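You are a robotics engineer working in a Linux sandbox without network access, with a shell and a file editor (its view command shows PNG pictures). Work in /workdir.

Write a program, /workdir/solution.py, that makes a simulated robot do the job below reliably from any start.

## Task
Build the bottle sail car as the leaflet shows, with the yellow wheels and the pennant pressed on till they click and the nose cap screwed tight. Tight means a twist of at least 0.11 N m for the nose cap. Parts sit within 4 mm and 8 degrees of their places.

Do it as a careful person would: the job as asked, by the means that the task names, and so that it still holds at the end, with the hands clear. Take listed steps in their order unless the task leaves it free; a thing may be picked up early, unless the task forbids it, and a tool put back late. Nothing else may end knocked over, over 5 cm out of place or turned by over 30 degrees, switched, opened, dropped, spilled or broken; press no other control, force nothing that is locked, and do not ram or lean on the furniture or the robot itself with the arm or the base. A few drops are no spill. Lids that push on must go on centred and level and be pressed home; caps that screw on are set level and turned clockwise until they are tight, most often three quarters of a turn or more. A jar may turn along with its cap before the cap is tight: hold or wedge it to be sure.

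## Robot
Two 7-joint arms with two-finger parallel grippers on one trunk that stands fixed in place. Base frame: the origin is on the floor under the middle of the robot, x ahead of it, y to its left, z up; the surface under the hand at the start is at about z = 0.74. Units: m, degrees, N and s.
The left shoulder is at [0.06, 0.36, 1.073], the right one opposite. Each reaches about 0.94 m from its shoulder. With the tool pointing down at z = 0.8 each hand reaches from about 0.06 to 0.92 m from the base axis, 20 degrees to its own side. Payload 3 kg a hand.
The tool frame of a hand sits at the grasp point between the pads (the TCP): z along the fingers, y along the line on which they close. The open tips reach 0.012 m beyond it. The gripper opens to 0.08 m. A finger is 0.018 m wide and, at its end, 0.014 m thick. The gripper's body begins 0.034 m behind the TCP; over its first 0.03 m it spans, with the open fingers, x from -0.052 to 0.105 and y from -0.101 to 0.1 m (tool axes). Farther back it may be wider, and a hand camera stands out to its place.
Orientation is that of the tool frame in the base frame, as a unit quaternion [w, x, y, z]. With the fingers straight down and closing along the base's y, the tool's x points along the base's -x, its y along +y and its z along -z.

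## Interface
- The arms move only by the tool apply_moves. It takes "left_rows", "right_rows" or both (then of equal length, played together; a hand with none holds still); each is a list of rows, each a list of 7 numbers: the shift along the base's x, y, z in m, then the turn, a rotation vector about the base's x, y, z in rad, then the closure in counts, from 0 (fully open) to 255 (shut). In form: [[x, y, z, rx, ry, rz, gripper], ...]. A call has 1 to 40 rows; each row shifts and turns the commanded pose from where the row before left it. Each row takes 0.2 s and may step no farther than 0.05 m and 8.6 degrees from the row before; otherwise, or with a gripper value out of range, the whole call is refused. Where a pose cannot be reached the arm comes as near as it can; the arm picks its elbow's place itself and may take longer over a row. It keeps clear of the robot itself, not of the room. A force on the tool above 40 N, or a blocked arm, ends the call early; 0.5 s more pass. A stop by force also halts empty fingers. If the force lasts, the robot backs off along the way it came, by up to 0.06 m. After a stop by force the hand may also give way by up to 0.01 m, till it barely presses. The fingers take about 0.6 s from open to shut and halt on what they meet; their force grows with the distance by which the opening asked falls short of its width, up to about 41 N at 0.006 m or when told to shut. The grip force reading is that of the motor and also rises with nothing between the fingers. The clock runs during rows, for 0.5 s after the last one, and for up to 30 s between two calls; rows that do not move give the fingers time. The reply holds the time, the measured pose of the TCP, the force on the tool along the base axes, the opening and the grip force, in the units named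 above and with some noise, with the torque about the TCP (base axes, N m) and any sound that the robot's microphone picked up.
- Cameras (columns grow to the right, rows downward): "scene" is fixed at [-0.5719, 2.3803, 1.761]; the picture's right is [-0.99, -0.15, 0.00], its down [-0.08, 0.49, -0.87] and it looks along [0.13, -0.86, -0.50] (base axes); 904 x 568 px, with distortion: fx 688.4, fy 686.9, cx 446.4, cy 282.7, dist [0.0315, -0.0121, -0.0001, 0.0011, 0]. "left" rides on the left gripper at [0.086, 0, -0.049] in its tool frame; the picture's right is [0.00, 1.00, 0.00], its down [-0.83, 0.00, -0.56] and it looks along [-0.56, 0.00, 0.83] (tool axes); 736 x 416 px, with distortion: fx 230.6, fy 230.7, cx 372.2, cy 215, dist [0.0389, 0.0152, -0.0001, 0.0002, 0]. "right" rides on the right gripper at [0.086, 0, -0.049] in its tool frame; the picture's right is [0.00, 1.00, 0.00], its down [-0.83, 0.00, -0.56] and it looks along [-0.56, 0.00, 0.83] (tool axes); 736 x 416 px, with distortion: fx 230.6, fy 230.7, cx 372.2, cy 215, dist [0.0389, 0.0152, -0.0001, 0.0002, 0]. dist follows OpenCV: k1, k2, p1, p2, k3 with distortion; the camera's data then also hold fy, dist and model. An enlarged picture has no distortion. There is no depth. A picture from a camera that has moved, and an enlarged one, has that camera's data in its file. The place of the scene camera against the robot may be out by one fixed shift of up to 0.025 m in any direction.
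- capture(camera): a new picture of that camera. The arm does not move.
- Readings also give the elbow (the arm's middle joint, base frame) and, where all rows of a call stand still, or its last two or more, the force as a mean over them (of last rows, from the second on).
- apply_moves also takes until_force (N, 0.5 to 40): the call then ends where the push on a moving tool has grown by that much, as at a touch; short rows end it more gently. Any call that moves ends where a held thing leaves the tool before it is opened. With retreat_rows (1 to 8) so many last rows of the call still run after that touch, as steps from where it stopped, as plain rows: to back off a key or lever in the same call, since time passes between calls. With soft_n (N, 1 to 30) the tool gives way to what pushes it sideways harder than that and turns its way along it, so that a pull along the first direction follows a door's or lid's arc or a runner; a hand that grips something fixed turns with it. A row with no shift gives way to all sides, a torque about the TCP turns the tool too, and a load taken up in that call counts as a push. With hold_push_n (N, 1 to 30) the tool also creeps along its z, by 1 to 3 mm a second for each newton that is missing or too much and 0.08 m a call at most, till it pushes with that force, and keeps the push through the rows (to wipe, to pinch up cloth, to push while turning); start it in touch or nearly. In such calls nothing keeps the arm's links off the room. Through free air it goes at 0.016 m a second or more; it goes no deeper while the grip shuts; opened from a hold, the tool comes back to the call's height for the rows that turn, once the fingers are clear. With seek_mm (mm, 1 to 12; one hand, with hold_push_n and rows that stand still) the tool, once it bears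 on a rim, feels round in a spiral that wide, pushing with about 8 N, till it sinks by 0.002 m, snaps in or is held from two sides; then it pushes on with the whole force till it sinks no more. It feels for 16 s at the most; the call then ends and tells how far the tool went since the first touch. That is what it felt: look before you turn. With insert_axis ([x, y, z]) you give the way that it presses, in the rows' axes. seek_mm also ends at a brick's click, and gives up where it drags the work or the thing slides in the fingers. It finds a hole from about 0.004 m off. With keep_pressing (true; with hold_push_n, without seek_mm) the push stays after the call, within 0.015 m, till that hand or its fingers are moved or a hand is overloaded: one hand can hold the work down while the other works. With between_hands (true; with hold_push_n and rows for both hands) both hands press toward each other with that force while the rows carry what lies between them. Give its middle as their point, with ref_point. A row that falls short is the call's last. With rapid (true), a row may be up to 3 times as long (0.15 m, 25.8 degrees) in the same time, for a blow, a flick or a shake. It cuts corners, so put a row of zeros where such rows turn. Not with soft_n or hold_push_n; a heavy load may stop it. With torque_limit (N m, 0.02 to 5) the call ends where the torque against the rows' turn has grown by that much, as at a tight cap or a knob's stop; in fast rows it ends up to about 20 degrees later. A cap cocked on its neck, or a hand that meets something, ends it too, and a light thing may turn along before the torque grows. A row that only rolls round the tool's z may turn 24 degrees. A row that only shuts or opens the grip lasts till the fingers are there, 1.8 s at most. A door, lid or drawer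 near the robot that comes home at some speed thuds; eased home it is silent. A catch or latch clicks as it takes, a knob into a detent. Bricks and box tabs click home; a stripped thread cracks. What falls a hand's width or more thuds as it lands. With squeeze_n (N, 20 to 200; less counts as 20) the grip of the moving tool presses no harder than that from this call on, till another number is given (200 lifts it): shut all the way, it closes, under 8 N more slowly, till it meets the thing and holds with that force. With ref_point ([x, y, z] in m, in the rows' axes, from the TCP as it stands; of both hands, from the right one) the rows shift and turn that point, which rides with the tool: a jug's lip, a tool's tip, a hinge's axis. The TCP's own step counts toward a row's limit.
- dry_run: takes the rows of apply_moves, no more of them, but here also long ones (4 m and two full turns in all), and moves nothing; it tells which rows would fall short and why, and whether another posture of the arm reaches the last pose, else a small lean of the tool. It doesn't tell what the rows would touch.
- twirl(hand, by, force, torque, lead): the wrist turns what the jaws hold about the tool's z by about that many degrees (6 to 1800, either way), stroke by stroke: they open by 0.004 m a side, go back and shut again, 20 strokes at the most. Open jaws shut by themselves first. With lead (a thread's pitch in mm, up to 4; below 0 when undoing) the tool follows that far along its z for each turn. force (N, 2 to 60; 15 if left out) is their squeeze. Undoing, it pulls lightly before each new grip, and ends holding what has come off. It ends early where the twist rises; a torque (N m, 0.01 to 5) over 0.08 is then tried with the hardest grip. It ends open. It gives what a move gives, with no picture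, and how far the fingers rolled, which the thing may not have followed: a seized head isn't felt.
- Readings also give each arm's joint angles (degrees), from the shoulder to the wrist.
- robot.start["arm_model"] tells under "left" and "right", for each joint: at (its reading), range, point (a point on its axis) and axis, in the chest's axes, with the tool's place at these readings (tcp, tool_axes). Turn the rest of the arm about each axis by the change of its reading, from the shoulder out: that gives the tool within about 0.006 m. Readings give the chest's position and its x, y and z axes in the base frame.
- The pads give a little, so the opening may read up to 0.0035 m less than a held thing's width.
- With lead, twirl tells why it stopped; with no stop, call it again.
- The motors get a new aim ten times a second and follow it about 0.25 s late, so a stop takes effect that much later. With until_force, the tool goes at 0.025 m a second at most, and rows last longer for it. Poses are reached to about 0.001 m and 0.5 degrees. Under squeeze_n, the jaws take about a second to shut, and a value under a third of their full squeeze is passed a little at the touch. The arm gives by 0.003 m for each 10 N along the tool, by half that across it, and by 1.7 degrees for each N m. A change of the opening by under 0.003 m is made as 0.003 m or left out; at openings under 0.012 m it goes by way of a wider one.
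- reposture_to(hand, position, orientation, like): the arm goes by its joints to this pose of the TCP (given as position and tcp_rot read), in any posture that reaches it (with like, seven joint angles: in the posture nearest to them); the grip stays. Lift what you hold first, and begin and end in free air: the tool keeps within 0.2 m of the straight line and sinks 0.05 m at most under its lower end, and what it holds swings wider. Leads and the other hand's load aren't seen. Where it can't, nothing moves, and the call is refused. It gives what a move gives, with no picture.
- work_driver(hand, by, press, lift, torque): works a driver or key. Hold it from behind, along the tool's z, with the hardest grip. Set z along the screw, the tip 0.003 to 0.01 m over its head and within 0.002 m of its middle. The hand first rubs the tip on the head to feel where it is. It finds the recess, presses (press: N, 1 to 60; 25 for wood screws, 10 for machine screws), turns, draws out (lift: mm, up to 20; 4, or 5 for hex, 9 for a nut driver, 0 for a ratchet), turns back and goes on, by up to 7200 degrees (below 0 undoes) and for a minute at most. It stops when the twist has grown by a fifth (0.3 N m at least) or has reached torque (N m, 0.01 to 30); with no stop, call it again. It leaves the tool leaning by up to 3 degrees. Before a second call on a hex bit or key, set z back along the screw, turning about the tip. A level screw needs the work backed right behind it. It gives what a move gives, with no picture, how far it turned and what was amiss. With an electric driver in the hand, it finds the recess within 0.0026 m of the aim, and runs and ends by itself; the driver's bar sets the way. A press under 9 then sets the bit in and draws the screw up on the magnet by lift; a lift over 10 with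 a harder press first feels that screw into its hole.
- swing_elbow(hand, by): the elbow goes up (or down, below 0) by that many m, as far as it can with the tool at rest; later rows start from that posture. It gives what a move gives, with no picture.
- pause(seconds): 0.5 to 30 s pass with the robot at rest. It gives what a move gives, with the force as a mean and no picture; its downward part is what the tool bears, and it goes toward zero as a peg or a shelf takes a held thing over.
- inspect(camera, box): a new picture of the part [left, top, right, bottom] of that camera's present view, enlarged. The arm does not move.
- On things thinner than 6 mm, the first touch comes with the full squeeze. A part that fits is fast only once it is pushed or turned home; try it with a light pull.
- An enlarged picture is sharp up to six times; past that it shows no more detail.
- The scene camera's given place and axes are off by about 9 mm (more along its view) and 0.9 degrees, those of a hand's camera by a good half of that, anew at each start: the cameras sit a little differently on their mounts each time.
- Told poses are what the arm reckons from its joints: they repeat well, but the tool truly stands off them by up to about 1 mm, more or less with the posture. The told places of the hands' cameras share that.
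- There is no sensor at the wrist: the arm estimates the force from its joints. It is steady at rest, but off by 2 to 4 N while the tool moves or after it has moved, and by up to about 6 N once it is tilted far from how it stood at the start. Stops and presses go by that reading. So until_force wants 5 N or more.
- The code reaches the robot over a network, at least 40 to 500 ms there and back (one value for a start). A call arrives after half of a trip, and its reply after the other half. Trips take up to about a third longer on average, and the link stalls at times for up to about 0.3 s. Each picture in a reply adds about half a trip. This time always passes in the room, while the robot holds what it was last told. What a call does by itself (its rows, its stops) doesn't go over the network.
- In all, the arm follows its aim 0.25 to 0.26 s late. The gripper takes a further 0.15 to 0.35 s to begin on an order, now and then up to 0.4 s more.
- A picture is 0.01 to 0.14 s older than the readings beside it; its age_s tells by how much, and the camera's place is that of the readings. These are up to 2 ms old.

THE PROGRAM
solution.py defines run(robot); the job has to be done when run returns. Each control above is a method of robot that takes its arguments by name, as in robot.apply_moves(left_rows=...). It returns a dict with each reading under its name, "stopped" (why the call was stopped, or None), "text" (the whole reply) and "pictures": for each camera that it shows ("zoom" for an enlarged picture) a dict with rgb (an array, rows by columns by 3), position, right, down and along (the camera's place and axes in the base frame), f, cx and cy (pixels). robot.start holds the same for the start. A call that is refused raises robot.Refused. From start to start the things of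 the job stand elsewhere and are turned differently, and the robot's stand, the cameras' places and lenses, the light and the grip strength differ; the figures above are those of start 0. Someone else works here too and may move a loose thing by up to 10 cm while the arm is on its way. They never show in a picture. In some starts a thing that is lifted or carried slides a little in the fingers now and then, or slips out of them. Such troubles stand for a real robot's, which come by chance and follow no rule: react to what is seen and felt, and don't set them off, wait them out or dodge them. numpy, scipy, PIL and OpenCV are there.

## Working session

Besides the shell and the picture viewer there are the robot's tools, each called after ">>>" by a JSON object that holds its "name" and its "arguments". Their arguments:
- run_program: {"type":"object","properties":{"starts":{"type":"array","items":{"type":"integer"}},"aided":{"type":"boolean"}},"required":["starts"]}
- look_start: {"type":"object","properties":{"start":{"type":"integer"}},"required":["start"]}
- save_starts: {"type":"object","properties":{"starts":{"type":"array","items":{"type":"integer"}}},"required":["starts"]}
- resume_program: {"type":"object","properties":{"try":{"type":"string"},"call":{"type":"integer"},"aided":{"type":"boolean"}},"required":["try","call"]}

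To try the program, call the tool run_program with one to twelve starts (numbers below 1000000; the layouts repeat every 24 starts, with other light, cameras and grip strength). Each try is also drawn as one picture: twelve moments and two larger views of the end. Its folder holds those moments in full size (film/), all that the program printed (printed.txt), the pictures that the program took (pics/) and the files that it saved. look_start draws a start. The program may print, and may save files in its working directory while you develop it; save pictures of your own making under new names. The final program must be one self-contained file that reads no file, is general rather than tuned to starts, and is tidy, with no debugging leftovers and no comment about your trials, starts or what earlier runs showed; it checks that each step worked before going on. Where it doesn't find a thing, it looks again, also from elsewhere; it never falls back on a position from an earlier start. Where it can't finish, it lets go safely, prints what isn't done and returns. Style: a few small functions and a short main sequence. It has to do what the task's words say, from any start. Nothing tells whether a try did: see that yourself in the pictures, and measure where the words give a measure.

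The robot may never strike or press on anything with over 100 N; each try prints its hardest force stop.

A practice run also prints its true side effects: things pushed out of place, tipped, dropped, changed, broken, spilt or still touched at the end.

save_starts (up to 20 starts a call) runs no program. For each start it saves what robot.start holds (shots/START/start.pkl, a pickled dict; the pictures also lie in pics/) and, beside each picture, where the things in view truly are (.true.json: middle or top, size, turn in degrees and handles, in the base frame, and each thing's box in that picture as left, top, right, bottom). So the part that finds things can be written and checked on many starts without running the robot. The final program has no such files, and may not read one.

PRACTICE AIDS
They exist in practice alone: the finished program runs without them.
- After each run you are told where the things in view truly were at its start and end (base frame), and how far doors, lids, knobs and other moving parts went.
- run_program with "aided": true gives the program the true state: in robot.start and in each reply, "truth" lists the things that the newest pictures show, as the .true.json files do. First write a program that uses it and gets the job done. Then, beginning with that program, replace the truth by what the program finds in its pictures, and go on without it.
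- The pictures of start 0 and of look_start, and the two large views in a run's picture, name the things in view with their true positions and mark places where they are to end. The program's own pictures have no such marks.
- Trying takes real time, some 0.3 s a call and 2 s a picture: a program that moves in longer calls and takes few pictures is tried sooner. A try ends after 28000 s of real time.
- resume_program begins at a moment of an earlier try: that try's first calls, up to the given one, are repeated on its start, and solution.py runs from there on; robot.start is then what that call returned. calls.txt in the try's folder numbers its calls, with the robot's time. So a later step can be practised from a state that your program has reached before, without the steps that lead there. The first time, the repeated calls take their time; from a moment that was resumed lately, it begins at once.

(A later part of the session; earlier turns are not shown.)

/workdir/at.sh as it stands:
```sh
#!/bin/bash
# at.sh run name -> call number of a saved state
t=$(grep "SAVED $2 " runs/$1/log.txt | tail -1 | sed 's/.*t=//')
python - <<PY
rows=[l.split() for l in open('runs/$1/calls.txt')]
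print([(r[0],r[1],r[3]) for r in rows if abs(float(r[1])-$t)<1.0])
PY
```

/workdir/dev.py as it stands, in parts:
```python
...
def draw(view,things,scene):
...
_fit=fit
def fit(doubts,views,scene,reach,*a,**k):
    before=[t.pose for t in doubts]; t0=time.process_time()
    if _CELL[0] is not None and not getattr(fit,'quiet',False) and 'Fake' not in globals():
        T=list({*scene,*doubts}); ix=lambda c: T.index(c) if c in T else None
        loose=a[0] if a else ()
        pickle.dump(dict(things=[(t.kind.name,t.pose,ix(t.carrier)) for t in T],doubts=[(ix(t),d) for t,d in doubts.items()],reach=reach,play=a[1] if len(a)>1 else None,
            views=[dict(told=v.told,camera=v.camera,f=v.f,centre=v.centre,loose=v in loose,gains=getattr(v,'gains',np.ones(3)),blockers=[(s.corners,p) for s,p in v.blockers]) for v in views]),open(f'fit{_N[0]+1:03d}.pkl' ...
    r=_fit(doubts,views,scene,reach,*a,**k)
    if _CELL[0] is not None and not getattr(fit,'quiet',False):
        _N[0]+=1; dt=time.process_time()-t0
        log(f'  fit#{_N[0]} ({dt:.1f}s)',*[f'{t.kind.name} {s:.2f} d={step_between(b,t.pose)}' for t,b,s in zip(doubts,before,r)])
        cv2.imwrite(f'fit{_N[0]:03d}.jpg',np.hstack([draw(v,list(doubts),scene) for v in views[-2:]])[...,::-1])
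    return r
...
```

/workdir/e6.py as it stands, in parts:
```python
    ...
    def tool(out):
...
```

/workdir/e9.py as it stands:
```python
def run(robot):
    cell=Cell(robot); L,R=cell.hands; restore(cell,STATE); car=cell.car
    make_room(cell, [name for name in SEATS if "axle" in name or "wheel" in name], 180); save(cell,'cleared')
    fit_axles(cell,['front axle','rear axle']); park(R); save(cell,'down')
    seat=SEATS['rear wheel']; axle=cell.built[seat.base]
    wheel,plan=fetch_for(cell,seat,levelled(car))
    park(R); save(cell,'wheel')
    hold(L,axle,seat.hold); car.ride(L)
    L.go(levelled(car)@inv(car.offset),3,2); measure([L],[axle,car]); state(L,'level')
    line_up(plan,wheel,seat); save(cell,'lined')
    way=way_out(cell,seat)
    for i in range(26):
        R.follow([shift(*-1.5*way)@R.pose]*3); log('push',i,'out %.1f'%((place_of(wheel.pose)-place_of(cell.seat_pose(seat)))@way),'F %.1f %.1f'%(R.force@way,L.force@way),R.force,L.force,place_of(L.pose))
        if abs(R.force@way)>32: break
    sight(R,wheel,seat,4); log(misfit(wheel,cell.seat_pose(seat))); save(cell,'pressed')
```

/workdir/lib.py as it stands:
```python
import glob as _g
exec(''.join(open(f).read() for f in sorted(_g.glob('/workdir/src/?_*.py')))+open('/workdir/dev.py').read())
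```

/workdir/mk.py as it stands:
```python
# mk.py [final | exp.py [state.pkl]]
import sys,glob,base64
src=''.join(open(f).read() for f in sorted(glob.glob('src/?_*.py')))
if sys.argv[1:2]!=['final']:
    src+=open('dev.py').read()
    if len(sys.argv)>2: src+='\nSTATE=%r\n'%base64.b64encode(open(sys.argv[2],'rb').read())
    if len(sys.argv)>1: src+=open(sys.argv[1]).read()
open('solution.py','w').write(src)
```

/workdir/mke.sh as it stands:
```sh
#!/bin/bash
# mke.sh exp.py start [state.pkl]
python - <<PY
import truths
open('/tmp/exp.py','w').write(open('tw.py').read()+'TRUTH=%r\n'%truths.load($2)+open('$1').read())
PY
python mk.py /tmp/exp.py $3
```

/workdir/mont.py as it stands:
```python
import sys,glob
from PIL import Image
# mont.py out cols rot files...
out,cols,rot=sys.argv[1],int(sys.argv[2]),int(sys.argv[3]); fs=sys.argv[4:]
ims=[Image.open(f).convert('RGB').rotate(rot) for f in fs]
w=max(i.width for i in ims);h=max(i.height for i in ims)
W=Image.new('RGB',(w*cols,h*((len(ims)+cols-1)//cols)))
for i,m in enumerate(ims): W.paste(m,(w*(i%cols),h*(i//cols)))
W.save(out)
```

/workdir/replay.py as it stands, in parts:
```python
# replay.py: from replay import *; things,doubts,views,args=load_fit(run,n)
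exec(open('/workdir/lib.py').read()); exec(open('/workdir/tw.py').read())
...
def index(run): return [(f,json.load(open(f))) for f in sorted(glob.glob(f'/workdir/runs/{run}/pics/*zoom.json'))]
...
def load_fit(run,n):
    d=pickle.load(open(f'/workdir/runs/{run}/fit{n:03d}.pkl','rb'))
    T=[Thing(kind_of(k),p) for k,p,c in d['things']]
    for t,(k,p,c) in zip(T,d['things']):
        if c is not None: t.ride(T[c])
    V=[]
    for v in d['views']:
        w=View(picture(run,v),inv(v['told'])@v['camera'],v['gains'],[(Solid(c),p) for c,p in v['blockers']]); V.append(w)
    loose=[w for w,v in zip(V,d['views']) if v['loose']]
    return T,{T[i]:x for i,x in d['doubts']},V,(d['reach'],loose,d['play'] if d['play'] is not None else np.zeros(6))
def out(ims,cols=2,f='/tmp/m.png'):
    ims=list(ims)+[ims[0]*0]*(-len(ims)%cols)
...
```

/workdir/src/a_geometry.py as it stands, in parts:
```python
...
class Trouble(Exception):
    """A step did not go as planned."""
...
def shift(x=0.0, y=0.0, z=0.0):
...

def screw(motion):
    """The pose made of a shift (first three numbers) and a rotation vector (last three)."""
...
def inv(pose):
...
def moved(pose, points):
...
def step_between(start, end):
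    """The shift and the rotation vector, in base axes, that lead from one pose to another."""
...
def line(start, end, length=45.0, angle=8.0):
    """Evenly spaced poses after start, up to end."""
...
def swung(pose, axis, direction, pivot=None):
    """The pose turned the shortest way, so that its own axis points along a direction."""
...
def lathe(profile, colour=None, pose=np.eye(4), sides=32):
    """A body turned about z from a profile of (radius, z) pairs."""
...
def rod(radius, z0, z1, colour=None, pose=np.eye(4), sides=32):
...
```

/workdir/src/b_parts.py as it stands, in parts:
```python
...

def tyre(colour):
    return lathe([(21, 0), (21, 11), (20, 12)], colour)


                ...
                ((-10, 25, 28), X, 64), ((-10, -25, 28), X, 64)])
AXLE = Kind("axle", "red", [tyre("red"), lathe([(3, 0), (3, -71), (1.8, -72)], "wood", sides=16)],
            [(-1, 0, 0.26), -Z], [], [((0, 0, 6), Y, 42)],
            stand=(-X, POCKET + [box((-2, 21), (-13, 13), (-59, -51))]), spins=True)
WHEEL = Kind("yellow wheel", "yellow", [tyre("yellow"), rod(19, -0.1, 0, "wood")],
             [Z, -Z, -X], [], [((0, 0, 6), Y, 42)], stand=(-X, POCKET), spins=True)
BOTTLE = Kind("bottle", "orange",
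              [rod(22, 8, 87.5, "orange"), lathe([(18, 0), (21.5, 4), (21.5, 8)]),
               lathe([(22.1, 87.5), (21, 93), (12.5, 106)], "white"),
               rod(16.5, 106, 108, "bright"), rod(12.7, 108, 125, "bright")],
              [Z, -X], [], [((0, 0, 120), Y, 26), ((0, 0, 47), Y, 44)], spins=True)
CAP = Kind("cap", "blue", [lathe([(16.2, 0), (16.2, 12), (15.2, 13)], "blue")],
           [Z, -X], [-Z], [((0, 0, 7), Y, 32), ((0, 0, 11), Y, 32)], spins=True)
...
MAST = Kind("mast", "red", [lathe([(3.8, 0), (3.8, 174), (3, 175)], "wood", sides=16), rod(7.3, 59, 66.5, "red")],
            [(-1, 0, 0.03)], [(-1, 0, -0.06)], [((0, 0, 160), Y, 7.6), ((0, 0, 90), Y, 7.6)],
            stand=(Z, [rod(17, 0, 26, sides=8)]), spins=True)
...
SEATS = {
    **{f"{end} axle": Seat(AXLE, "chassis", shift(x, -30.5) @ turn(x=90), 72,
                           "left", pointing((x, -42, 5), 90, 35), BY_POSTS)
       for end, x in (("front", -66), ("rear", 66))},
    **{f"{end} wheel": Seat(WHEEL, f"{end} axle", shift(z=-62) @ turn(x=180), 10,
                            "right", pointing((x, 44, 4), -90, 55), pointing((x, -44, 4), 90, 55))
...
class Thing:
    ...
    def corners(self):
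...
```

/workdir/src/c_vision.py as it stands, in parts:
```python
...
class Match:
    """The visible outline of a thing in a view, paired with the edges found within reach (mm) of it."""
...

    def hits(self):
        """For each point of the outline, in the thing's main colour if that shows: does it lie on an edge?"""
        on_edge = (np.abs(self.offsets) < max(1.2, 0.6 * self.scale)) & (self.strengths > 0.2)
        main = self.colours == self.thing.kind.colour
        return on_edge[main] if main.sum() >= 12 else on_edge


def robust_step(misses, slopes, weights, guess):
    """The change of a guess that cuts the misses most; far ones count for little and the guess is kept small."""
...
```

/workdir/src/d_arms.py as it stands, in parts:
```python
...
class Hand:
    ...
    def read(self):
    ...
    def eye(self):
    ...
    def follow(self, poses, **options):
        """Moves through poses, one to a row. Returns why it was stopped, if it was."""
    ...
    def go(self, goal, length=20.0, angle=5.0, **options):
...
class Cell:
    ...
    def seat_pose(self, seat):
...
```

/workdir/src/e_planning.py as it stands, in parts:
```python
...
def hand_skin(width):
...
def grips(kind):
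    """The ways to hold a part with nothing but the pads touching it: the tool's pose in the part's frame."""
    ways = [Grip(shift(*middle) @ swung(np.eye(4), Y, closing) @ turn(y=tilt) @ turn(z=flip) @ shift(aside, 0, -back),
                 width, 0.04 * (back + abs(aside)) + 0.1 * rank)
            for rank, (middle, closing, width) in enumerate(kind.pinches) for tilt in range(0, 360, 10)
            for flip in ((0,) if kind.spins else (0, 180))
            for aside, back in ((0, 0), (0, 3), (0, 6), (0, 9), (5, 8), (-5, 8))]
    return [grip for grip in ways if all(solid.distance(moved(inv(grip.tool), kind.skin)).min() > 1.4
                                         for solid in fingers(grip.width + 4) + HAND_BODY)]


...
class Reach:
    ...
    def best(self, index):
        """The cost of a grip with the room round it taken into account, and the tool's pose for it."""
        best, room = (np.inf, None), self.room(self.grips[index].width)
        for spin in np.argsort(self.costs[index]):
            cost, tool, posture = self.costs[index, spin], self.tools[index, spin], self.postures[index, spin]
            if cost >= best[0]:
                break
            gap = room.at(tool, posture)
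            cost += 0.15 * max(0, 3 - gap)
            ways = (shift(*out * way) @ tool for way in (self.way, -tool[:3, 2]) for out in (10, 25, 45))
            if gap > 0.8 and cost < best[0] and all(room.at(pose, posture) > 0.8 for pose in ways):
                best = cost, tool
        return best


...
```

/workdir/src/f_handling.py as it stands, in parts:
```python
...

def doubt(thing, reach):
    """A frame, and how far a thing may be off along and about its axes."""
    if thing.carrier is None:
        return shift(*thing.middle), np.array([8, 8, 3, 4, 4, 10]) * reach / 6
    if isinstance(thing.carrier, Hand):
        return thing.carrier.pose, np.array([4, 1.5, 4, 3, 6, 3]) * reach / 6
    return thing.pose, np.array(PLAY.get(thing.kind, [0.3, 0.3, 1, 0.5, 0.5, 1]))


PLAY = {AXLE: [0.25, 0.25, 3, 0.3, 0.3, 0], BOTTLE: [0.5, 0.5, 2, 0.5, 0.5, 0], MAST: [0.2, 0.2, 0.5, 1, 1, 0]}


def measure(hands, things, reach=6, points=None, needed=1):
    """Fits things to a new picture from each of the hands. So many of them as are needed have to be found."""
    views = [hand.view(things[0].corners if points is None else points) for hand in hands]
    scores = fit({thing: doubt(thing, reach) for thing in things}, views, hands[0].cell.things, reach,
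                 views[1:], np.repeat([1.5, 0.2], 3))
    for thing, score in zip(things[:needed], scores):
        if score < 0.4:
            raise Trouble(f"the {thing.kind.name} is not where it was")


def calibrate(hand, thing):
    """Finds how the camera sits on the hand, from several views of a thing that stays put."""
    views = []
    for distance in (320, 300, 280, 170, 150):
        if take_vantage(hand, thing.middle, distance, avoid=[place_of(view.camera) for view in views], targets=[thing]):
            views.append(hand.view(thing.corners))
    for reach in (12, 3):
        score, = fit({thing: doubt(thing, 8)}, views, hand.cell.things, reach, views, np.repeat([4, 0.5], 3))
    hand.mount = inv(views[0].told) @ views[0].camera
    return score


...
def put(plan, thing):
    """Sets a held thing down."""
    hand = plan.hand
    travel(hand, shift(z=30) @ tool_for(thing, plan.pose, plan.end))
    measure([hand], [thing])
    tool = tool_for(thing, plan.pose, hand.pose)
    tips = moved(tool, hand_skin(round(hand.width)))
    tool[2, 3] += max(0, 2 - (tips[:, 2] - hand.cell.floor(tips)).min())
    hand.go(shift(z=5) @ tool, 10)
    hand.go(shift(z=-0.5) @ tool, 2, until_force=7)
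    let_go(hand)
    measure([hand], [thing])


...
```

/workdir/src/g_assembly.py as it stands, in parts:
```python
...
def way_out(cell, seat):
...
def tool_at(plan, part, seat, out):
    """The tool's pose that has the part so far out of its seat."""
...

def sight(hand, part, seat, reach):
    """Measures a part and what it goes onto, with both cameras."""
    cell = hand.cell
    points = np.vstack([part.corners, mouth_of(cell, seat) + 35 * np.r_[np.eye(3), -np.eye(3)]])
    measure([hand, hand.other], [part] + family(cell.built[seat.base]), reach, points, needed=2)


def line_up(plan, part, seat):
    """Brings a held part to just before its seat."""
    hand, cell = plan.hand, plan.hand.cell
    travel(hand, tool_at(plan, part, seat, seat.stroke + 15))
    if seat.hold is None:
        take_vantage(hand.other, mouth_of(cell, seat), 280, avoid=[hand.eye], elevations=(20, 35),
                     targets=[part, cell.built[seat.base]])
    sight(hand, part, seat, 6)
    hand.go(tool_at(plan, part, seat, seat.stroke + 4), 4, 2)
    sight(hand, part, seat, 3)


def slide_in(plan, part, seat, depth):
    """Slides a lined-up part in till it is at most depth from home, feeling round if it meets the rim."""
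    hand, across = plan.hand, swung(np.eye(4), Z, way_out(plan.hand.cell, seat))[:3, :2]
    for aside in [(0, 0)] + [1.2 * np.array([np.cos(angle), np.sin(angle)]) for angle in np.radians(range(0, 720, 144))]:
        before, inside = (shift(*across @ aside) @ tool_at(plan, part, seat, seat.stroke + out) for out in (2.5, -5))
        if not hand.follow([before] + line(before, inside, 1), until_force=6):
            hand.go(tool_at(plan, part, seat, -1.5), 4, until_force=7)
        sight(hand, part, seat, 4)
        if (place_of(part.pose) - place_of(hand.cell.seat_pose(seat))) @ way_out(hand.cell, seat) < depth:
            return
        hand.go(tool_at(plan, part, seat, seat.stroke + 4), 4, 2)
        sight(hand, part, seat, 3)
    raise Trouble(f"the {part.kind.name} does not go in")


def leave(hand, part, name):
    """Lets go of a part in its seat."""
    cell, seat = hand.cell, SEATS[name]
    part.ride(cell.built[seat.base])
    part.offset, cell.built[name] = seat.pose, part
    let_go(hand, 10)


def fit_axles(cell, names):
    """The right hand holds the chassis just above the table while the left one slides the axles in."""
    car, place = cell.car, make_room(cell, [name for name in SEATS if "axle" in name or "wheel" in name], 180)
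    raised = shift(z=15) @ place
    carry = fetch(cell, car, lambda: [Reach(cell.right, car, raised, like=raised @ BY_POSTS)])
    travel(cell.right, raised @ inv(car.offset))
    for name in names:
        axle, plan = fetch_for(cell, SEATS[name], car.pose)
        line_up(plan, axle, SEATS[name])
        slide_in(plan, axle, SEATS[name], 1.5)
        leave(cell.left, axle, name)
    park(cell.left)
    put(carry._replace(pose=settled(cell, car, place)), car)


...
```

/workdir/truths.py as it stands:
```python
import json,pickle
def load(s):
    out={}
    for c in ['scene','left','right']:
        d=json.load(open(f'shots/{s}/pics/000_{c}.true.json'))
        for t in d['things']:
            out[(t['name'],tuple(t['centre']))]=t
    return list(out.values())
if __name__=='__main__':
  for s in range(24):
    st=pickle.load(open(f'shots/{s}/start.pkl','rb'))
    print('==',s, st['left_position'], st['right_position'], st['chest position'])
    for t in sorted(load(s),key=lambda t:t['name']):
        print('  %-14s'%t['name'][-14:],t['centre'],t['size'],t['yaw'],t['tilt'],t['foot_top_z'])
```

```bash
cd /workdir && python mont.py /tmp/m.png 2 0 runs/015_start1/fit0{20,21,33,34,35,36,37,38}.jpg; sed -n '/fetch  pennant/,/SAVED cleared/p' runs/015_start1/log.txt | cut -c1-200
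```

```text
 162.8 fetch  pennant 
 172.7 grasp plan(right c=0.36 w=16 at [ 528. -110.  757.] z[ 0. -0. -1.] x[ 0.2 -1.   0. ] -> [ 620. -262.  766.] z[-0.  0. -1.] x[-0.9  0.3  0. ]) pennant
 179.6   fit#9 (0.1s) pennant 0.99 d=[  4.8   3.1  -2.3   0.2   0.1 -10.9]
 179.6 grasp plan(right c=0.41 w=16 at [ 531. -107.  755.] z[-0.  0. -1.] x[ 0.1 -1.  -0. ] -> [ 620. -262.  766.] z[-0.  0. -1.] x[-0.9  0.3  0. ]) pennant
 185.8   fit#10 (0.1s) pennant 0.98 d=[ 0.   0.1  0.3 -0.1  0.5  0.3]
 189.8      r 6 {'until_force': 8} [ 530.7 -106.6  755. ] w33.5 F [ 0.  -0.5  0.4] M [-0.03, 0.03, -0.08]  
 191.2      r 1 {'squeeze_n': 200} [ 530.6 -106.6  755.1] w15.2 F [ 0.  -0.5  0.5] M [-0.02, 0.03, -0.05]  
 193.1   fit#11 (0.1s) pennant 0.91 d=[ 0.6  0.4  0.7  0.7 -7.6  0.2]
 193.1 put plan(right c=0.41 w=16 at [ 531. -107.  755.] z[-0.  0. -1.] x[ 0.1 -1.  -0. ] -> [ 620. -262.  766.] z[-0.  0. -1.] x[-0.9  0.3  0. ]) pennant
 198.9   fit#12 (0.1s) pennant 0.88 d=[ 1.3  0.5  0.3 -0.  -0.6 -0. ]
 202.6      r 3 {'until_force': 7} [ 618.9 -262.   764.9] w15.2 F [-0.1 -0.6 -0.7] M [0.28, -0.08, 0.03]  
 202.6 let_go right
 205.9   fit#13 (0.1s) pennant 0.96 d=[-2.2 -6.1 -1.5  0.6 -1.1 -0. ]
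 205.9 SAVED cleared t=205.90
```

View /tmp/m.png

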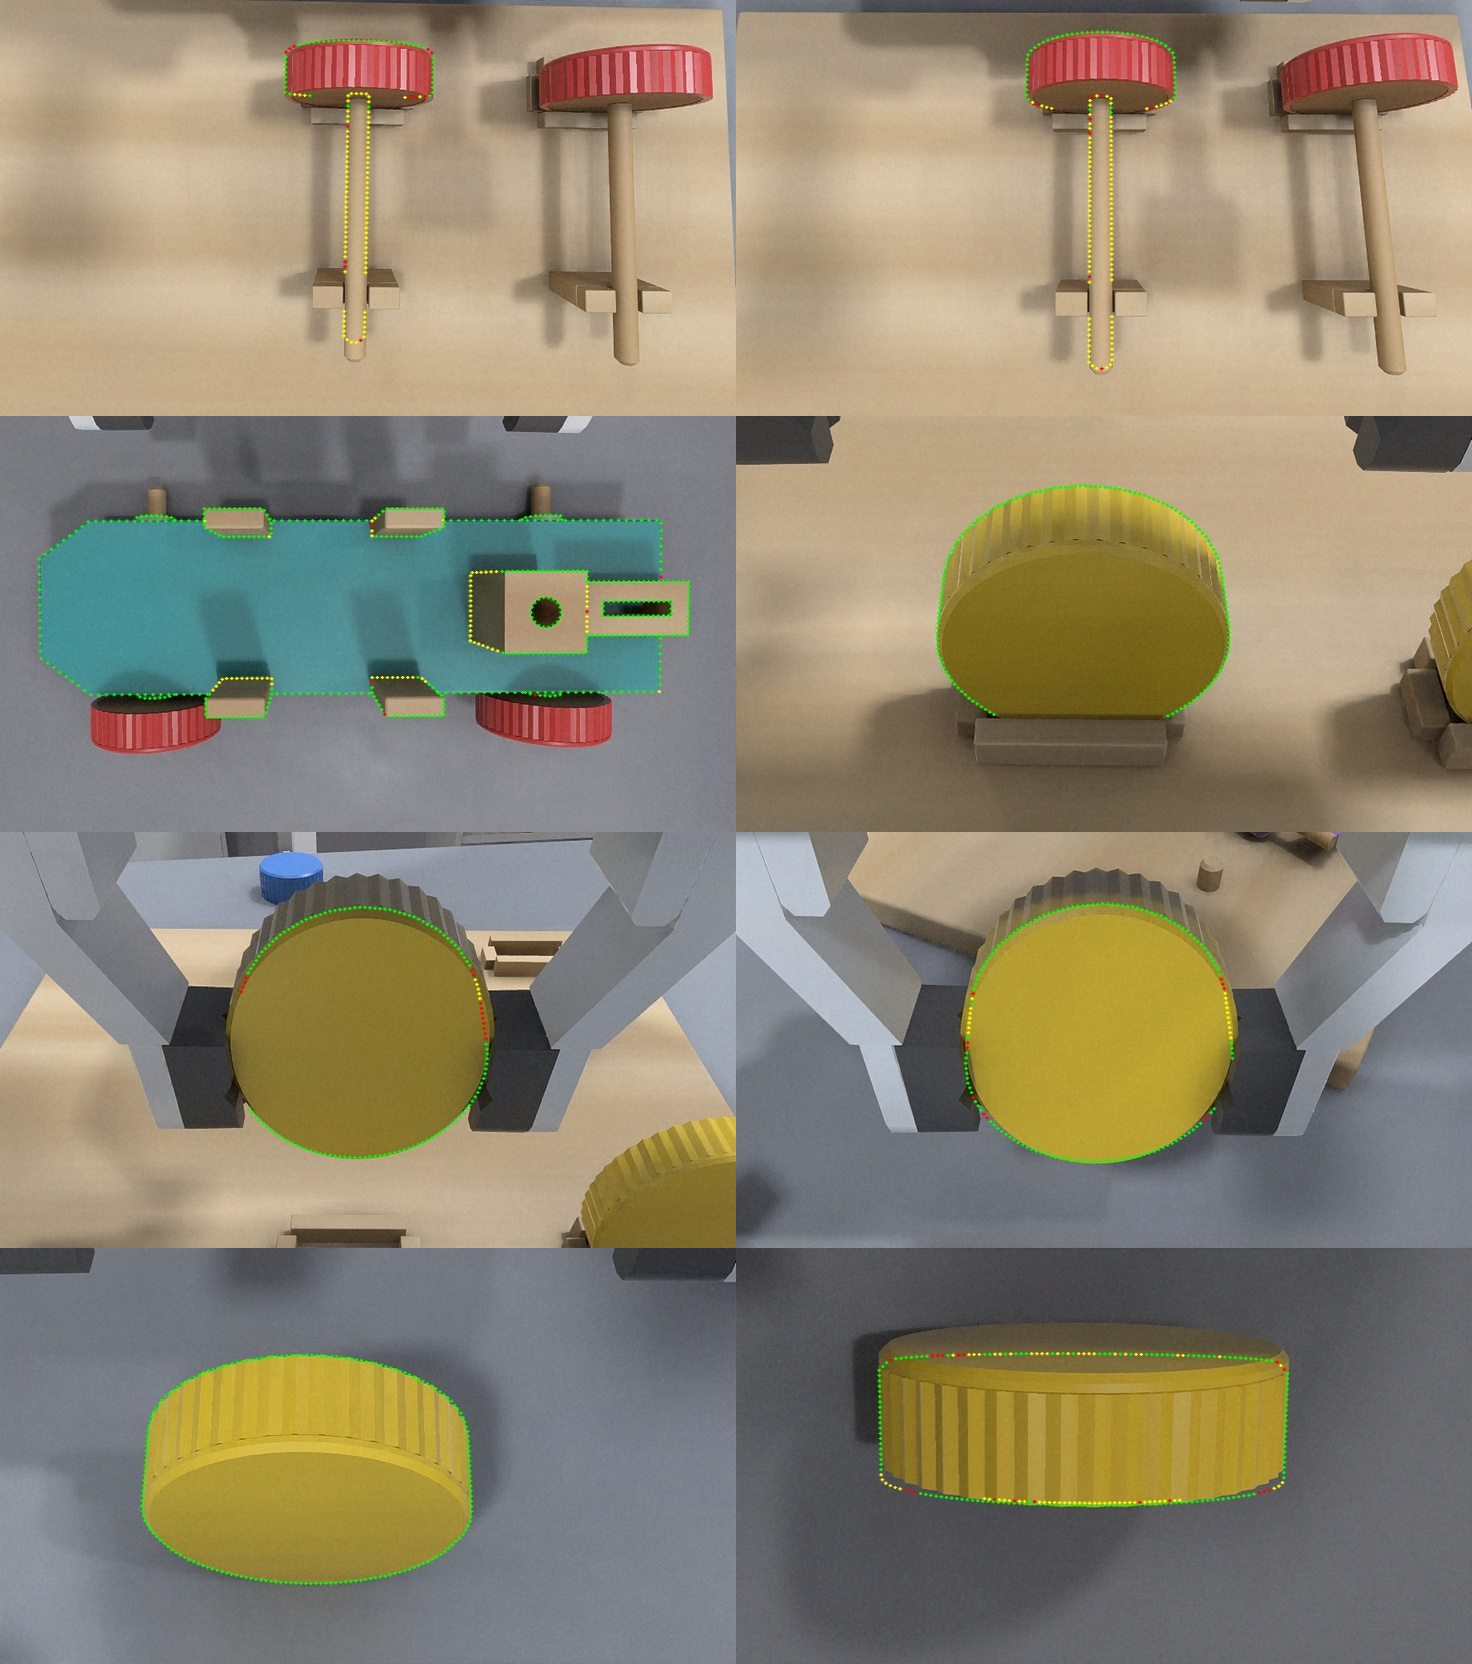

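```bash
cd /workdir && cat > ed.py <<'EOF'
def sub(f,a,b,n=1):
    import glob
    f=glob.glob(f'/workdir/src/{f}_*.py')[0] if len(f)==1 else f
    s=open(f).read(); assert s.count(a)>=1,(f,a); open(f,'w').write(s.replace(a,b) if n==0 else s.replace(a,b,n))
def cut(f,a,b,new):
    """replace from start of a up to start of b (b None: to the end)"""
    import glob
    f=glob.glob(f'/workdir/src/{f}_*.py')[0] if len(f)==1 else f
    s=open(f).read(); i=s.index(a); j=len(s) if b is None else s.index(b,i+1); open(f,'w').write(s[:i]+new+s[j:])
EOF
python - <<'EOF'
from ed import *
sub('b','''def tyre(colour):
    return lathe([(21, 0), (21, 11), (20, 12)], colour)
''','''def lid(radius, height, colour):
    """A bottle cap, with the edge of its top, and its underside."""
    return [lathe([(radius, 0), (radius, height - 1), (radius - 1, height)], colour),
            rod(radius - 1, height, height + 0.1, "crease"), rod(radius - 1.5, -0.1, 0, "crease")]
''')
sub('b','''[tyre("red"), lathe''','''lid(21, 12, "red") + [lathe''')
sub('b','''[tyre("yellow"), rod(19, -0.1, 0, "wood")]''','''lid(21, 12, "yellow") + [rod(3.6, -0.2, 0, "dark")]''')
sub('b','''[lathe([(16.2, 0), (16.2, 12), (15.2, 13)], "blue")]''','''lid(16.2, 13, "blue")''')
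EOF
cat > t5.py <<'EOF'
from replay import *
import sys
fit.quiet=True
ims=[]
for run,n in (('015_start1',21),('015_start1',25),('015_start1',34),('015_start1',37),('015_start1',6),('015_start1',31)):
    T,D,V,A=load_fit(run,n); print(fit(D,V,T,*A)); ims.append(draw(V[-1],list(D),T))
out(ims)
EOF
python t5.py
```

```text
[np.float64(0.8032786885245902)]
[np.float64(0.9572649572649573), np.float64(1.0)]
[np.float64(1.0)]
[np.float64(1.0)]
[np.float64(0.9548872180451128)]
[np.float64(0.746268656716418), np.float64(0.9651162790697675)]
```

View /tmp/m.png

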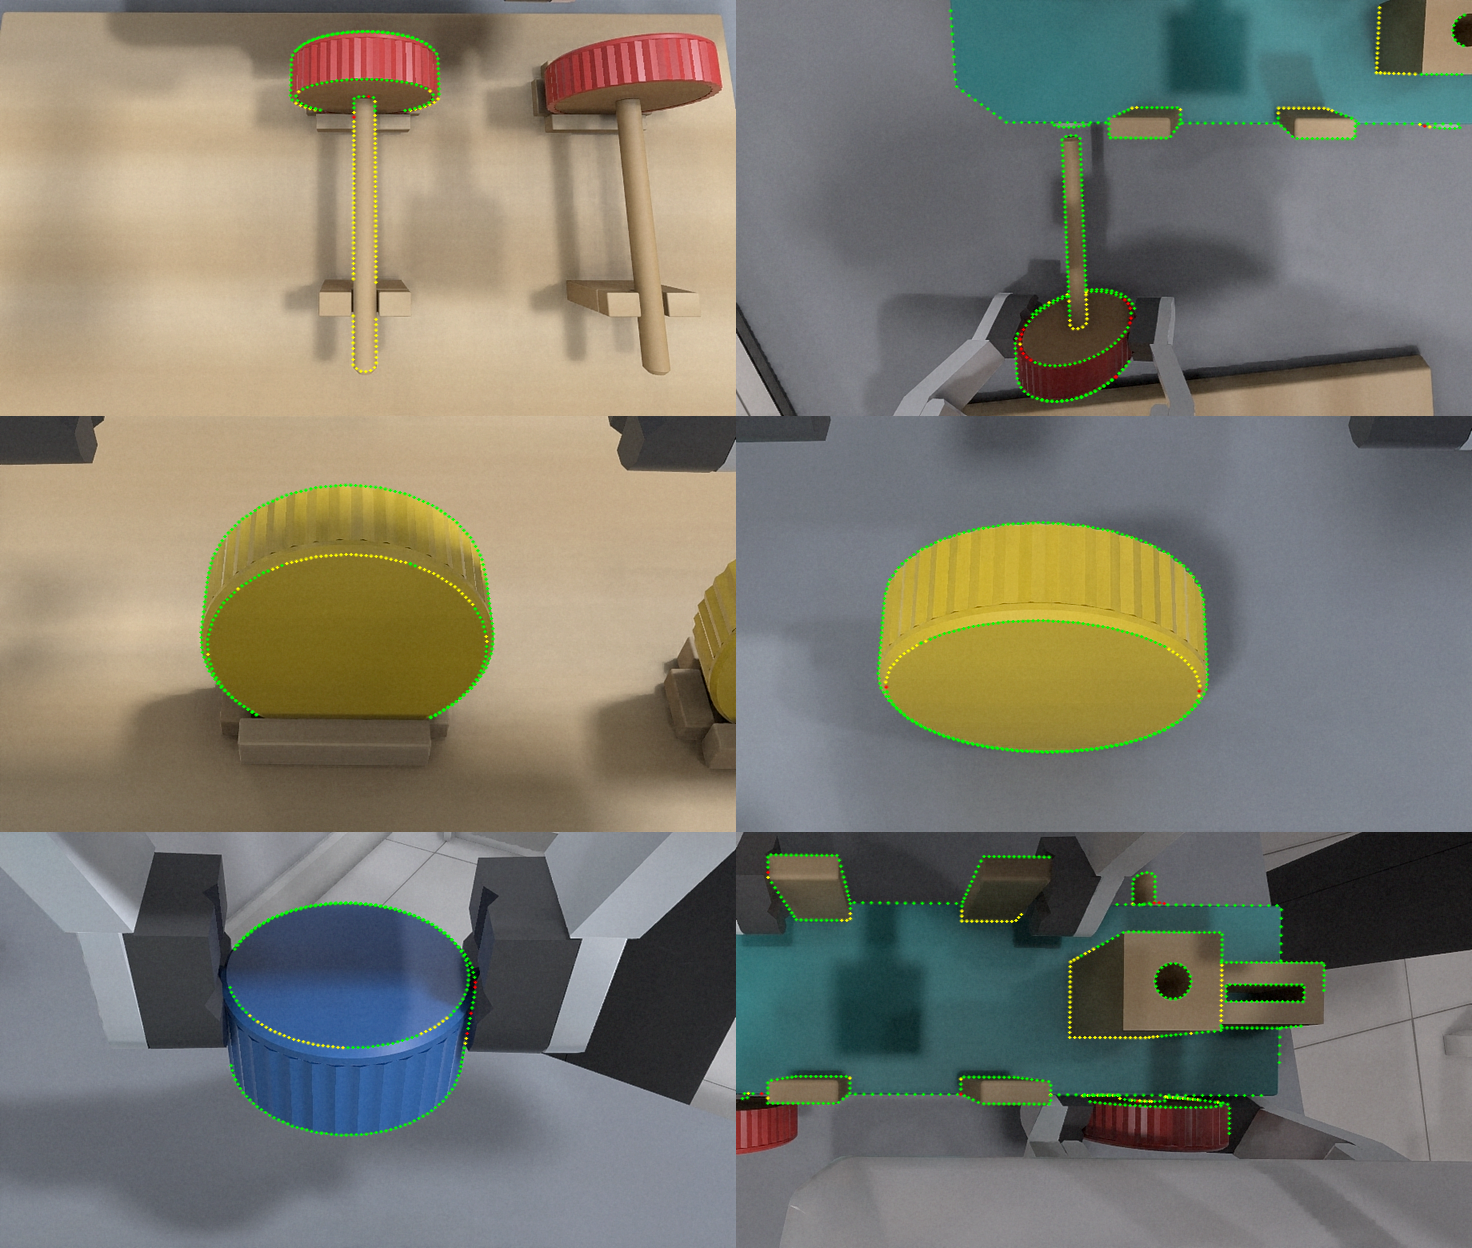

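```bash
cd /workdir && python - <<'EOF'
from ed import *
cut('c','def fit(doubts',None,'''def fit(doubts, views, scene, reaches, loose=(), play=np.zeros(6)):
    """Moves things to where they fit the views best, and tells for each how much of its outline agrees.

    doubts gives for each thing a frame, and by how much it may be off along and about that frame's axes.
    Edges are sought within each of the reaches in turn; a later search has to do clearly better to count.
    The cameras of the loose views may all be off by one same motion, of about the size of play.
    """
    starts = [(thing.offset, thing.offset @ inv(thing.pose) @ about, size) for thing, (about, size) in doubts.items()]
    cameras = [view.camera for view in loose]

    def misses(guess, matches=()):
        motions = guess.reshape(-1, 6)
        for thing, (offset, about, size), motion in zip(doubts, starts, motions):
            thing.offset = about @ screw(motion * size) @ inv(about) @ offset
        for view, camera in zip(loose, cameras):
            view.camera = camera @ screw(motions[-1] * play)
        return np.concatenate([[]] + [match.misses() for match in matches])

    def search(reach):
        guess = np.zeros(6 * (len(doubts) + bool(loose)))
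        for share in (1, 1, 0.6, 0.35, 0.2, 0.1, 0):
            misses(guess)
            bodies = [body for thing in {*scene, *doubts} for body in thing.bodies()]
            matches = [Match(view, thing, max(1.0, reach * share), bodies) for view in views for thing in doubts]
            if share:
                now, weights = misses(guess, matches), np.concatenate([match.weights for match in matches])
                slopes = np.array([misses(guess + nudge, matches) - now for nudge in 0.01 * np.eye(len(guess))]).T
                guess = guess + robust_step(now, slopes / 0.01, weights, guess)
        return sum(match.support() for match in matches), guess, matches

    best = search(reaches[0])
    for reach in reaches[1:]:
        support, *rest = search(reach)
        if support > 1.08 * best[0]:
            best = support, *rest
    misses(best[1])
    hits = [np.concatenate([match.hits() for match in best[2] if match.thing is thing]) for thing in doubts]
    return [each.sum() / max(len(each), 15) for each in hits]
''')
sub('c','''    def hits(self):''','''    def support(self):
        """How much of the outline lies right on an edge, strong edges counting most."""
        return (self.weights ** 0.5 * np.exp(-(self.offsets / self.slack) ** 2 / 4)).sum() / max(len(self.weights), 60) ** 0.5

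    def hits(self):''')
cut('f','def doubt(','def calibrate','''PLAY = {AXLE: [0.25, 0.25, 3, 0.3, 0.3, 0], BOTTLE: [0.5, 0.5, 2, 0.5, 0.5, 0], MAST: [0.2, 0.2, 0.5, 1, 1, 0]}


def doubt(thing):
    """A frame, and how far a thing may be off along and about its axes."""
    if thing.carrier is None:
        return shift(*thing.middle), np.array([8, 8, 1, 0.7, 0.7, 10])
    if isinstance(thing.carrier, Hand):
        return thing.carrier.pose, np.array([4, 1, 4, 2, 6, 2])
    return thing.pose, np.array(PLAY.get(thing.kind, [0.3, 0.3, 1, 0.5, 0.5, 1]))


def measure(hands, things, points=None, needed=1):
    """Fits things to a new picture from each of the hands. So many of them as are needed have to be found."""
    views = [hand.view(things[0].corners if points is None else points) for hand in hands]
    scores = fit({thing: doubt(thing) for thing in things}, views, hands[0].cell.things, (2, 5, 12),
                 views[1:], np.repeat([1.5, 0.2], 3))
    for thing, score in zip(things[:needed], scores):
        if score < 0.4:
            raise Trouble(f"the {thing.kind.name} is not where it was")


''')
sub('f','''    for reach in (12, 3):
        score, = fit({thing: doubt(thing, 8)}, views, hand.cell.things, reach, views, np.repeat([4, 0.5], 3))
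''','''    for reach in (12, 3):
        score, = fit({thing: doubt(thing)}, views, hand.cell.things, [reach], views, np.repeat([4, 0.5], 3))
''')
sub('f','''    tips = moved(tool, hand_skin(round(hand.width)))
    tool[2, 3] += max(0, 2 - (tips''','''    tips = moved(tool, hand_skin(round(hand.width + 12)))
    tool[2, 3] += max(0, 3 - (tips''')
sub('e','''for aside, back in ((0, 0), (0, 3), (0, 6), (0, 9), (5, 8), (-5, 8))]''','''for aside, back in ((0, 0), (0, 4), (0, 8), (3, 2), (-3, 2), (6, 7), (-6, 7))]''')
sub('e','''cost += 0.15 * max(0, 3 - gap)''','''cost += 0.25 * max(0, 4 - gap)''')
sub('g','''def sight(hand, part, seat, reach):''','''def sight(hand, part, seat):''')
sub('g',''', reach, points, needed=2)''',''', points, needed=2)''')
sub('g','sight(hand, part, seat, 6)','sight(hand, part, seat)')
sub('g','sight(hand, part, seat, 3)','sight(hand, part, seat)',0)
cut('g','def slide_in','def leave','''def standing(cell, part, seat):
    """How far a part is out of its seat, and how far its tip is off the seat's line."""
    home, way = cell.seat_pose(seat), way_out(cell, seat)
    tip = (0, 0, part.kind.corners[:, 2].min())
    away = moved(part.pose, tip) - moved(home, tip)
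    return away @ way, np.linalg.norm(np.cross(away, way))


def slide_in(plan, part, seat, short=0.0):
    """Slides a lined-up part in, up to short of home. If it meets the rim, it is tried again a little aside."""
    hand, cell = plan.hand, plan.hand.cell
    across = swung(np.eye(4), Z, way_out(cell, seat))[:3, :2]
    for aside in ((0, 0), (0, 0), (1, 0), (-1, 0), (0, 1), (0, -1)):
        before, inside = (shift(*across @ aside) @ tool_at(plan, part, seat, seat.stroke + out) for out in (2.5, -5))
        hand.follow([before] + line(before, inside, 1), until_force=6)
        sight(hand, part, seat)
        out, off = standing(cell, part, seat)
        if out < seat.stroke - 3 and off < 2:
            hand.go(tool_at(plan, part, seat, short - 0.5), 4, until_force=7)
            sight(hand, part, seat)
            return
        hand.go(tool_at(plan, part, seat, seat.stroke + 4), 4, 2)
        sight(hand, part, seat)
    raise Trouble(f"the {part.kind.name} does not go in")


''')
sub('g','slide_in(plan, axle, SEATS[name], 1.5)','slide_in(plan, axle, SEATS[name])')
sub('e9.py','sight(R,wheel,seat,4)','sight(R,wheel,seat)')
sub('replay.py',"(d['reach'],loose","(d['reach'] if np.ndim(d['reach']) else (2,5,12),loose")
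EOF
cat > t5.py <<'EOF'
from replay import *
import sys
fit.quiet=True
ims=[]
run='015_start1'
for n in (2,3,11,20,23,24,28,29,31,32,33,35,37,38,40):
    T,D,V,A=load_fit(run,n); b=[t.pose for t in D]
    D={t:(d[0],np.array([8, 8, 1, 0.7, 0.7, 10]) if d[1][5]>4.5 else np.array([4,1,4,2,6,2]) if d[1][4]>2.5 else d[1]) for t,d in D.items()}
    t0=time.time(); r=fit(D,V,T,*A); print(n,'%.1fs'%(time.time()-t0),*[f'{t.kind.name} {s:.2f} {step_between(p,t.pose)}' for t,p,s in zip(D,b,r)])
    if n in (2,20,35,38): ims.append(draw(V[-1],list(D),T))
out(ims)
EOF
python t5.py
```

```text
2 0.2s bottle 0.69 [ 0.5 -1.3 -2.5  0.1  0.4 -1.2]
3 0.2s bottle 0.49 [-1.9 -0.4  1.5 -0.3  0.1  0.6]
11 0.2s pennant 0.91 [ 0.5  0.4  0.7  0.6 -7.4  0.4]
20 0.2s axle 0.81 [ 0.7 -1.4 -0.2 -0.  -0.2 -0.3]
23 0.2s axle 0.84 [ 0.2 -1.7  1.6  0.2  1.6  1.5]
24 0.9s axle 0.92 [ 1.  -1.1  0.1  0.3  0.1  0.1] chassis 1.00 [-1.7 -1.7  0.7 -0.2  0.3 -0. ]
28 0.2s axle 0.84 [ 0.5 -2.1  1.5  0.1 -0.9  0.7]
29 0.9s axle 0.96 [ 1.6 -0.8  0.   0.3 -0.3 -0.3] chassis 0.97 [ 1.   2.   3.1  4.6 -1.8  0. ]
31 1.3s axle 0.75 [-0.3  0.8  0.4  0.5 -0.4 -0.1] chassis 0.97 [-0.1  0.3 -0.2  0.1 -0.  -0.1]
32 0.3s chassis 0.96 [ 1.7  2.  -1.2  0.1 -0.   0.1]
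33 0.3s chassis 0.97 [-0.2  0.2 -0.3 -0.6  0.1  0.2]
35 0.2s yellow wheel 0.55 [-0.1 -0.5  1.  -0.1 -1.  -0. ]
37 0.2s yellow wheel 1.00 [ 2.8  5.9  0.3  0.4  0.3 -0.6]
38 0.3s yellow wheel 0.61 [ 1.9 -0.8 -0.3 -0.1 -0.1 -0.1]
40 0.3s yellow wheel 0.62 [ 1.9 -0.9  0.  -0.1 -0.   0.1]
```

View /tmp/m.png

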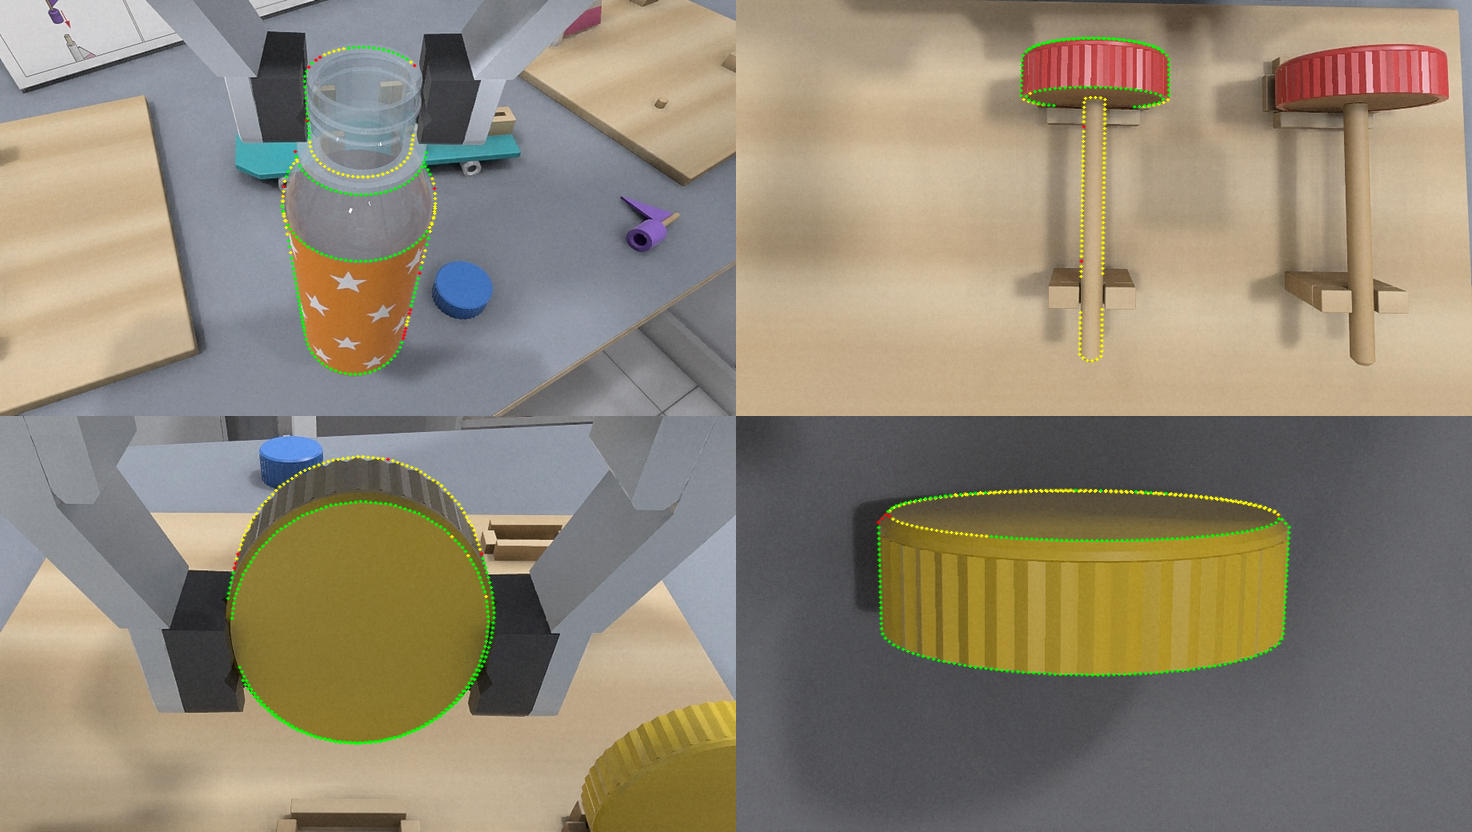

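```bash
cd /workdir && sed -i '/make_room(cell, \[name/d' e9.py && ./mke.sh e9.py 1 runs/015_start1/state_cleared.pkl && ./at.sh 015_start1 cleared; ./at.sh 015_start1 down
```

```text
[('74', '205.9', 'apply_moves'), ('75', '206.2', 'inspect')]
[('157', '389.7', 'apply_moves')]
```

>>> {"name": "resume_program", "arguments": {"try": "015_start1", "call": 74}}

```text
start 1: the program crashed; ended at 238 s after 9 calls; force stops 0; side effects: none; picture: runs/016_start1/film.png
truly, at the start (base frame, m): car chassis middle [0.685, 0.002, 0.762], turned -112.0 degrees; wheel axle middle [0.688, 0.356, 0.77], turned -98.0 degrees; wheel axle middle [0.677, 0.282, 0.77], turned -98.0 degrees; body bottle middle [0.547, 0.1, 0.802], turned -83.0 degrees; sail mast middle [0.752, -0.371, 0.837], turned -87.0 degrees; striped sail middle [0.733, -0.253, 0.794], turned -87.0 degrees; tail fin middle [0.623, -0.356, 0.774], turned -87.0 degrees; cap wheel middle [0.81, 0.34, 0.77], turned -98.0 degrees; cap wheel middle [0.799, 0.266, 0.77], turned -98.0 degrees; nose cap middle [0.555, 0.021, 0.746], turned 124.0 degrees; mast pennant middle [0.543, -0.118, 0.745], turned 3.0 degrees; sail car first parts board middle [0.73, 0.274, 0.756], turned -98.0 degrees; sail car second parts board middle [0.675, -0.295, 0.757], turned -87.0 degrees; leaflet middle [1.009, 0.022, 0.873], turned -84.0 degrees
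truly, at the end (base frame, m): car chassis middle [0.605, -0.001, 0.762], turned -91.0 degrees; wheel axle middle [0.688, 0.356, 0.77], turned -98.0 degrees; wheel axle middle [0.677, 0.282, 0.77], turned -98.0 degrees; body bottle middle [0.635, 0.557, 0.802], turned -65.0 degrees; tail fin middle [0.623, -0.356, 0.774], turned -87.0 degrees; cap wheel middle [0.81, 0.34, 0.77], turned -98.0 degrees; cap wheel middle [0.799, 0.266, 0.77], turned -98.0 degrees; nose cap middle [0.544, 0.271, 0.746], turned 125.0 degrees; mast pennant middle [0.604, -0.264, 0.754], turned -110.0 degrees; sail car second parts board middle [0.675, -0.295, 0.757], turned -87.0 degrees; sail car first parts board middle [0.73, 0.274, 0.756], turned -98.0 degrees; leaflet middle [1.009, 0.022, 0.873], turned -84.0 degrees
Traceback (most recent call last):
  File "solution.py", line 1371, in run
    fit_axles(cell,['front axle','rear axle']); park(R); save(cell,'down')
    ~~~~~~~~~^^^^^^^^^^^^^^^^^^^^^^^^^^^^^^^^^
  File "solution.py", line 1250, in fit_axles
    carry = fetch(cell, car, lambda: [Reach(cell.right, car, raised, like=raised @ BY_POSTS)])
  File "solution.py", line 1325, in g
    try: r=f(*a,**k)
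           ~^^^^^^^^
  File "solution.py", line 1129, in fetch
    put(plan, thing)
    ~~~^^^^^^^^^^^^^
  File "solution.py", line 1325, in g
    try: r=f(*a,**k)
           ~^^^^^^^^
  File "solution.py", line 1100, in put
    travel(hand, shift(z=30) @ tool_for(thing, plan.pose, plan.end))
    ~~~~~~^^^^^^^^^^^^^^^^^^^^^^^^^^^^^^^^^^^^^^^^^^^^^^^^^^^^^^^^^^
  File "solution.py", line 776, in travel
    raise Trouble(f"the {hand.side} hand did not arrive: {stop}")
<run_path>.Trouble: the right hand did not arrive: stopped in row 8 (right hand): the held thing left the tool; the commanded pose is now the measured one
```

```bash
cd /workdir; sed -n '/fetch  axle/,$p' runs/016_start1/log.txt | grep -v "squeeze_n\|until_force': 8" | cut -c1-230
```

```text
(no output)
```

```bash
cd /workdir && cut -c1-330 runs/016_start1/log.txt; python mont.py /tmp/m.png 2 0 runs/016_start1/fit00?.jpg
```

```text
 205.8 plan_work_place  [   ] 180
 205.8   -> [pose[640.   0. 761.] h165  []] (5.5s)
 205.8 fetch  chassis 
 205.8 plan_regrip  chassis  []
 205.8   -> plan(right c=1.68 w=22 at [668. -44. 773.] z[ 0. -0. -1.] x[-0.4 -0.9 -0. ] -> [605. -49. 773.] z[-0. -0. -1.] x[-0. -1.  0.]) (5.1s)
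 205.8 grasp plan(right c=1.68 w=22 at [668. -44. 773.] z[ 0. -0. -1.] x[-0.4 -0.9 -0. ] -> [605. -49. 773.] z[-0. -0. -1.] x[-0. -1.  0.]) chassis
 226.5   fit#1 (0.4s) chassis 0.98 d=[-0.4 -0.8  0.2  0.   0.1  0. ]
 230.9      r 6 {'until_force': 8} [667.3 -45.1 772.6] w40.2 F [0.4 0.  0.4] M [0.1, 0.02, 0.06]  
 232.4      r 1 {'squeeze_n': 200} [667.3 -45.1 772.8] w21.8 F [0.3 0.  0.7] M [0.09, 0.05, 0.07]  
 234.3   fit#2 (0.4s) chassis 0.98 d=[ 0.7  0.2  0.   0.1 -0.2  0.3]
 234.3 put plan(right c=1.68 w=22 at [668. -44. 773.] z[ 0. -0. -1.] x[-0.4 -0.9 -0. ] -> [605. -49. 773.] z[-0. -0. -1.] x[-0. -1.  0.]) chassis
 237.6      r 8 {} [603.3 -49.9 803.5] w0.0 F [ 0.6 -1.5 -1.4] M [0.24, 0.08, 0.02] stopped in row 8 (right hand): the held thing left the tool; the commanded pose is now the measured one {'stopped in row 8 (right hand)': 'the held thing left the tool; the commanded pose is now the measured one'}
 237.6 put TROUBLE the right hand did not arrive: stopped in row 8 (right hand): the held thing left the tool; the commanded pose is now the measured one
 237.6 fetch TROUBLE the right hand did not arrive: stopped in row 8 (right hand): the held thing left the tool; the commanded pose is now the measured one
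```

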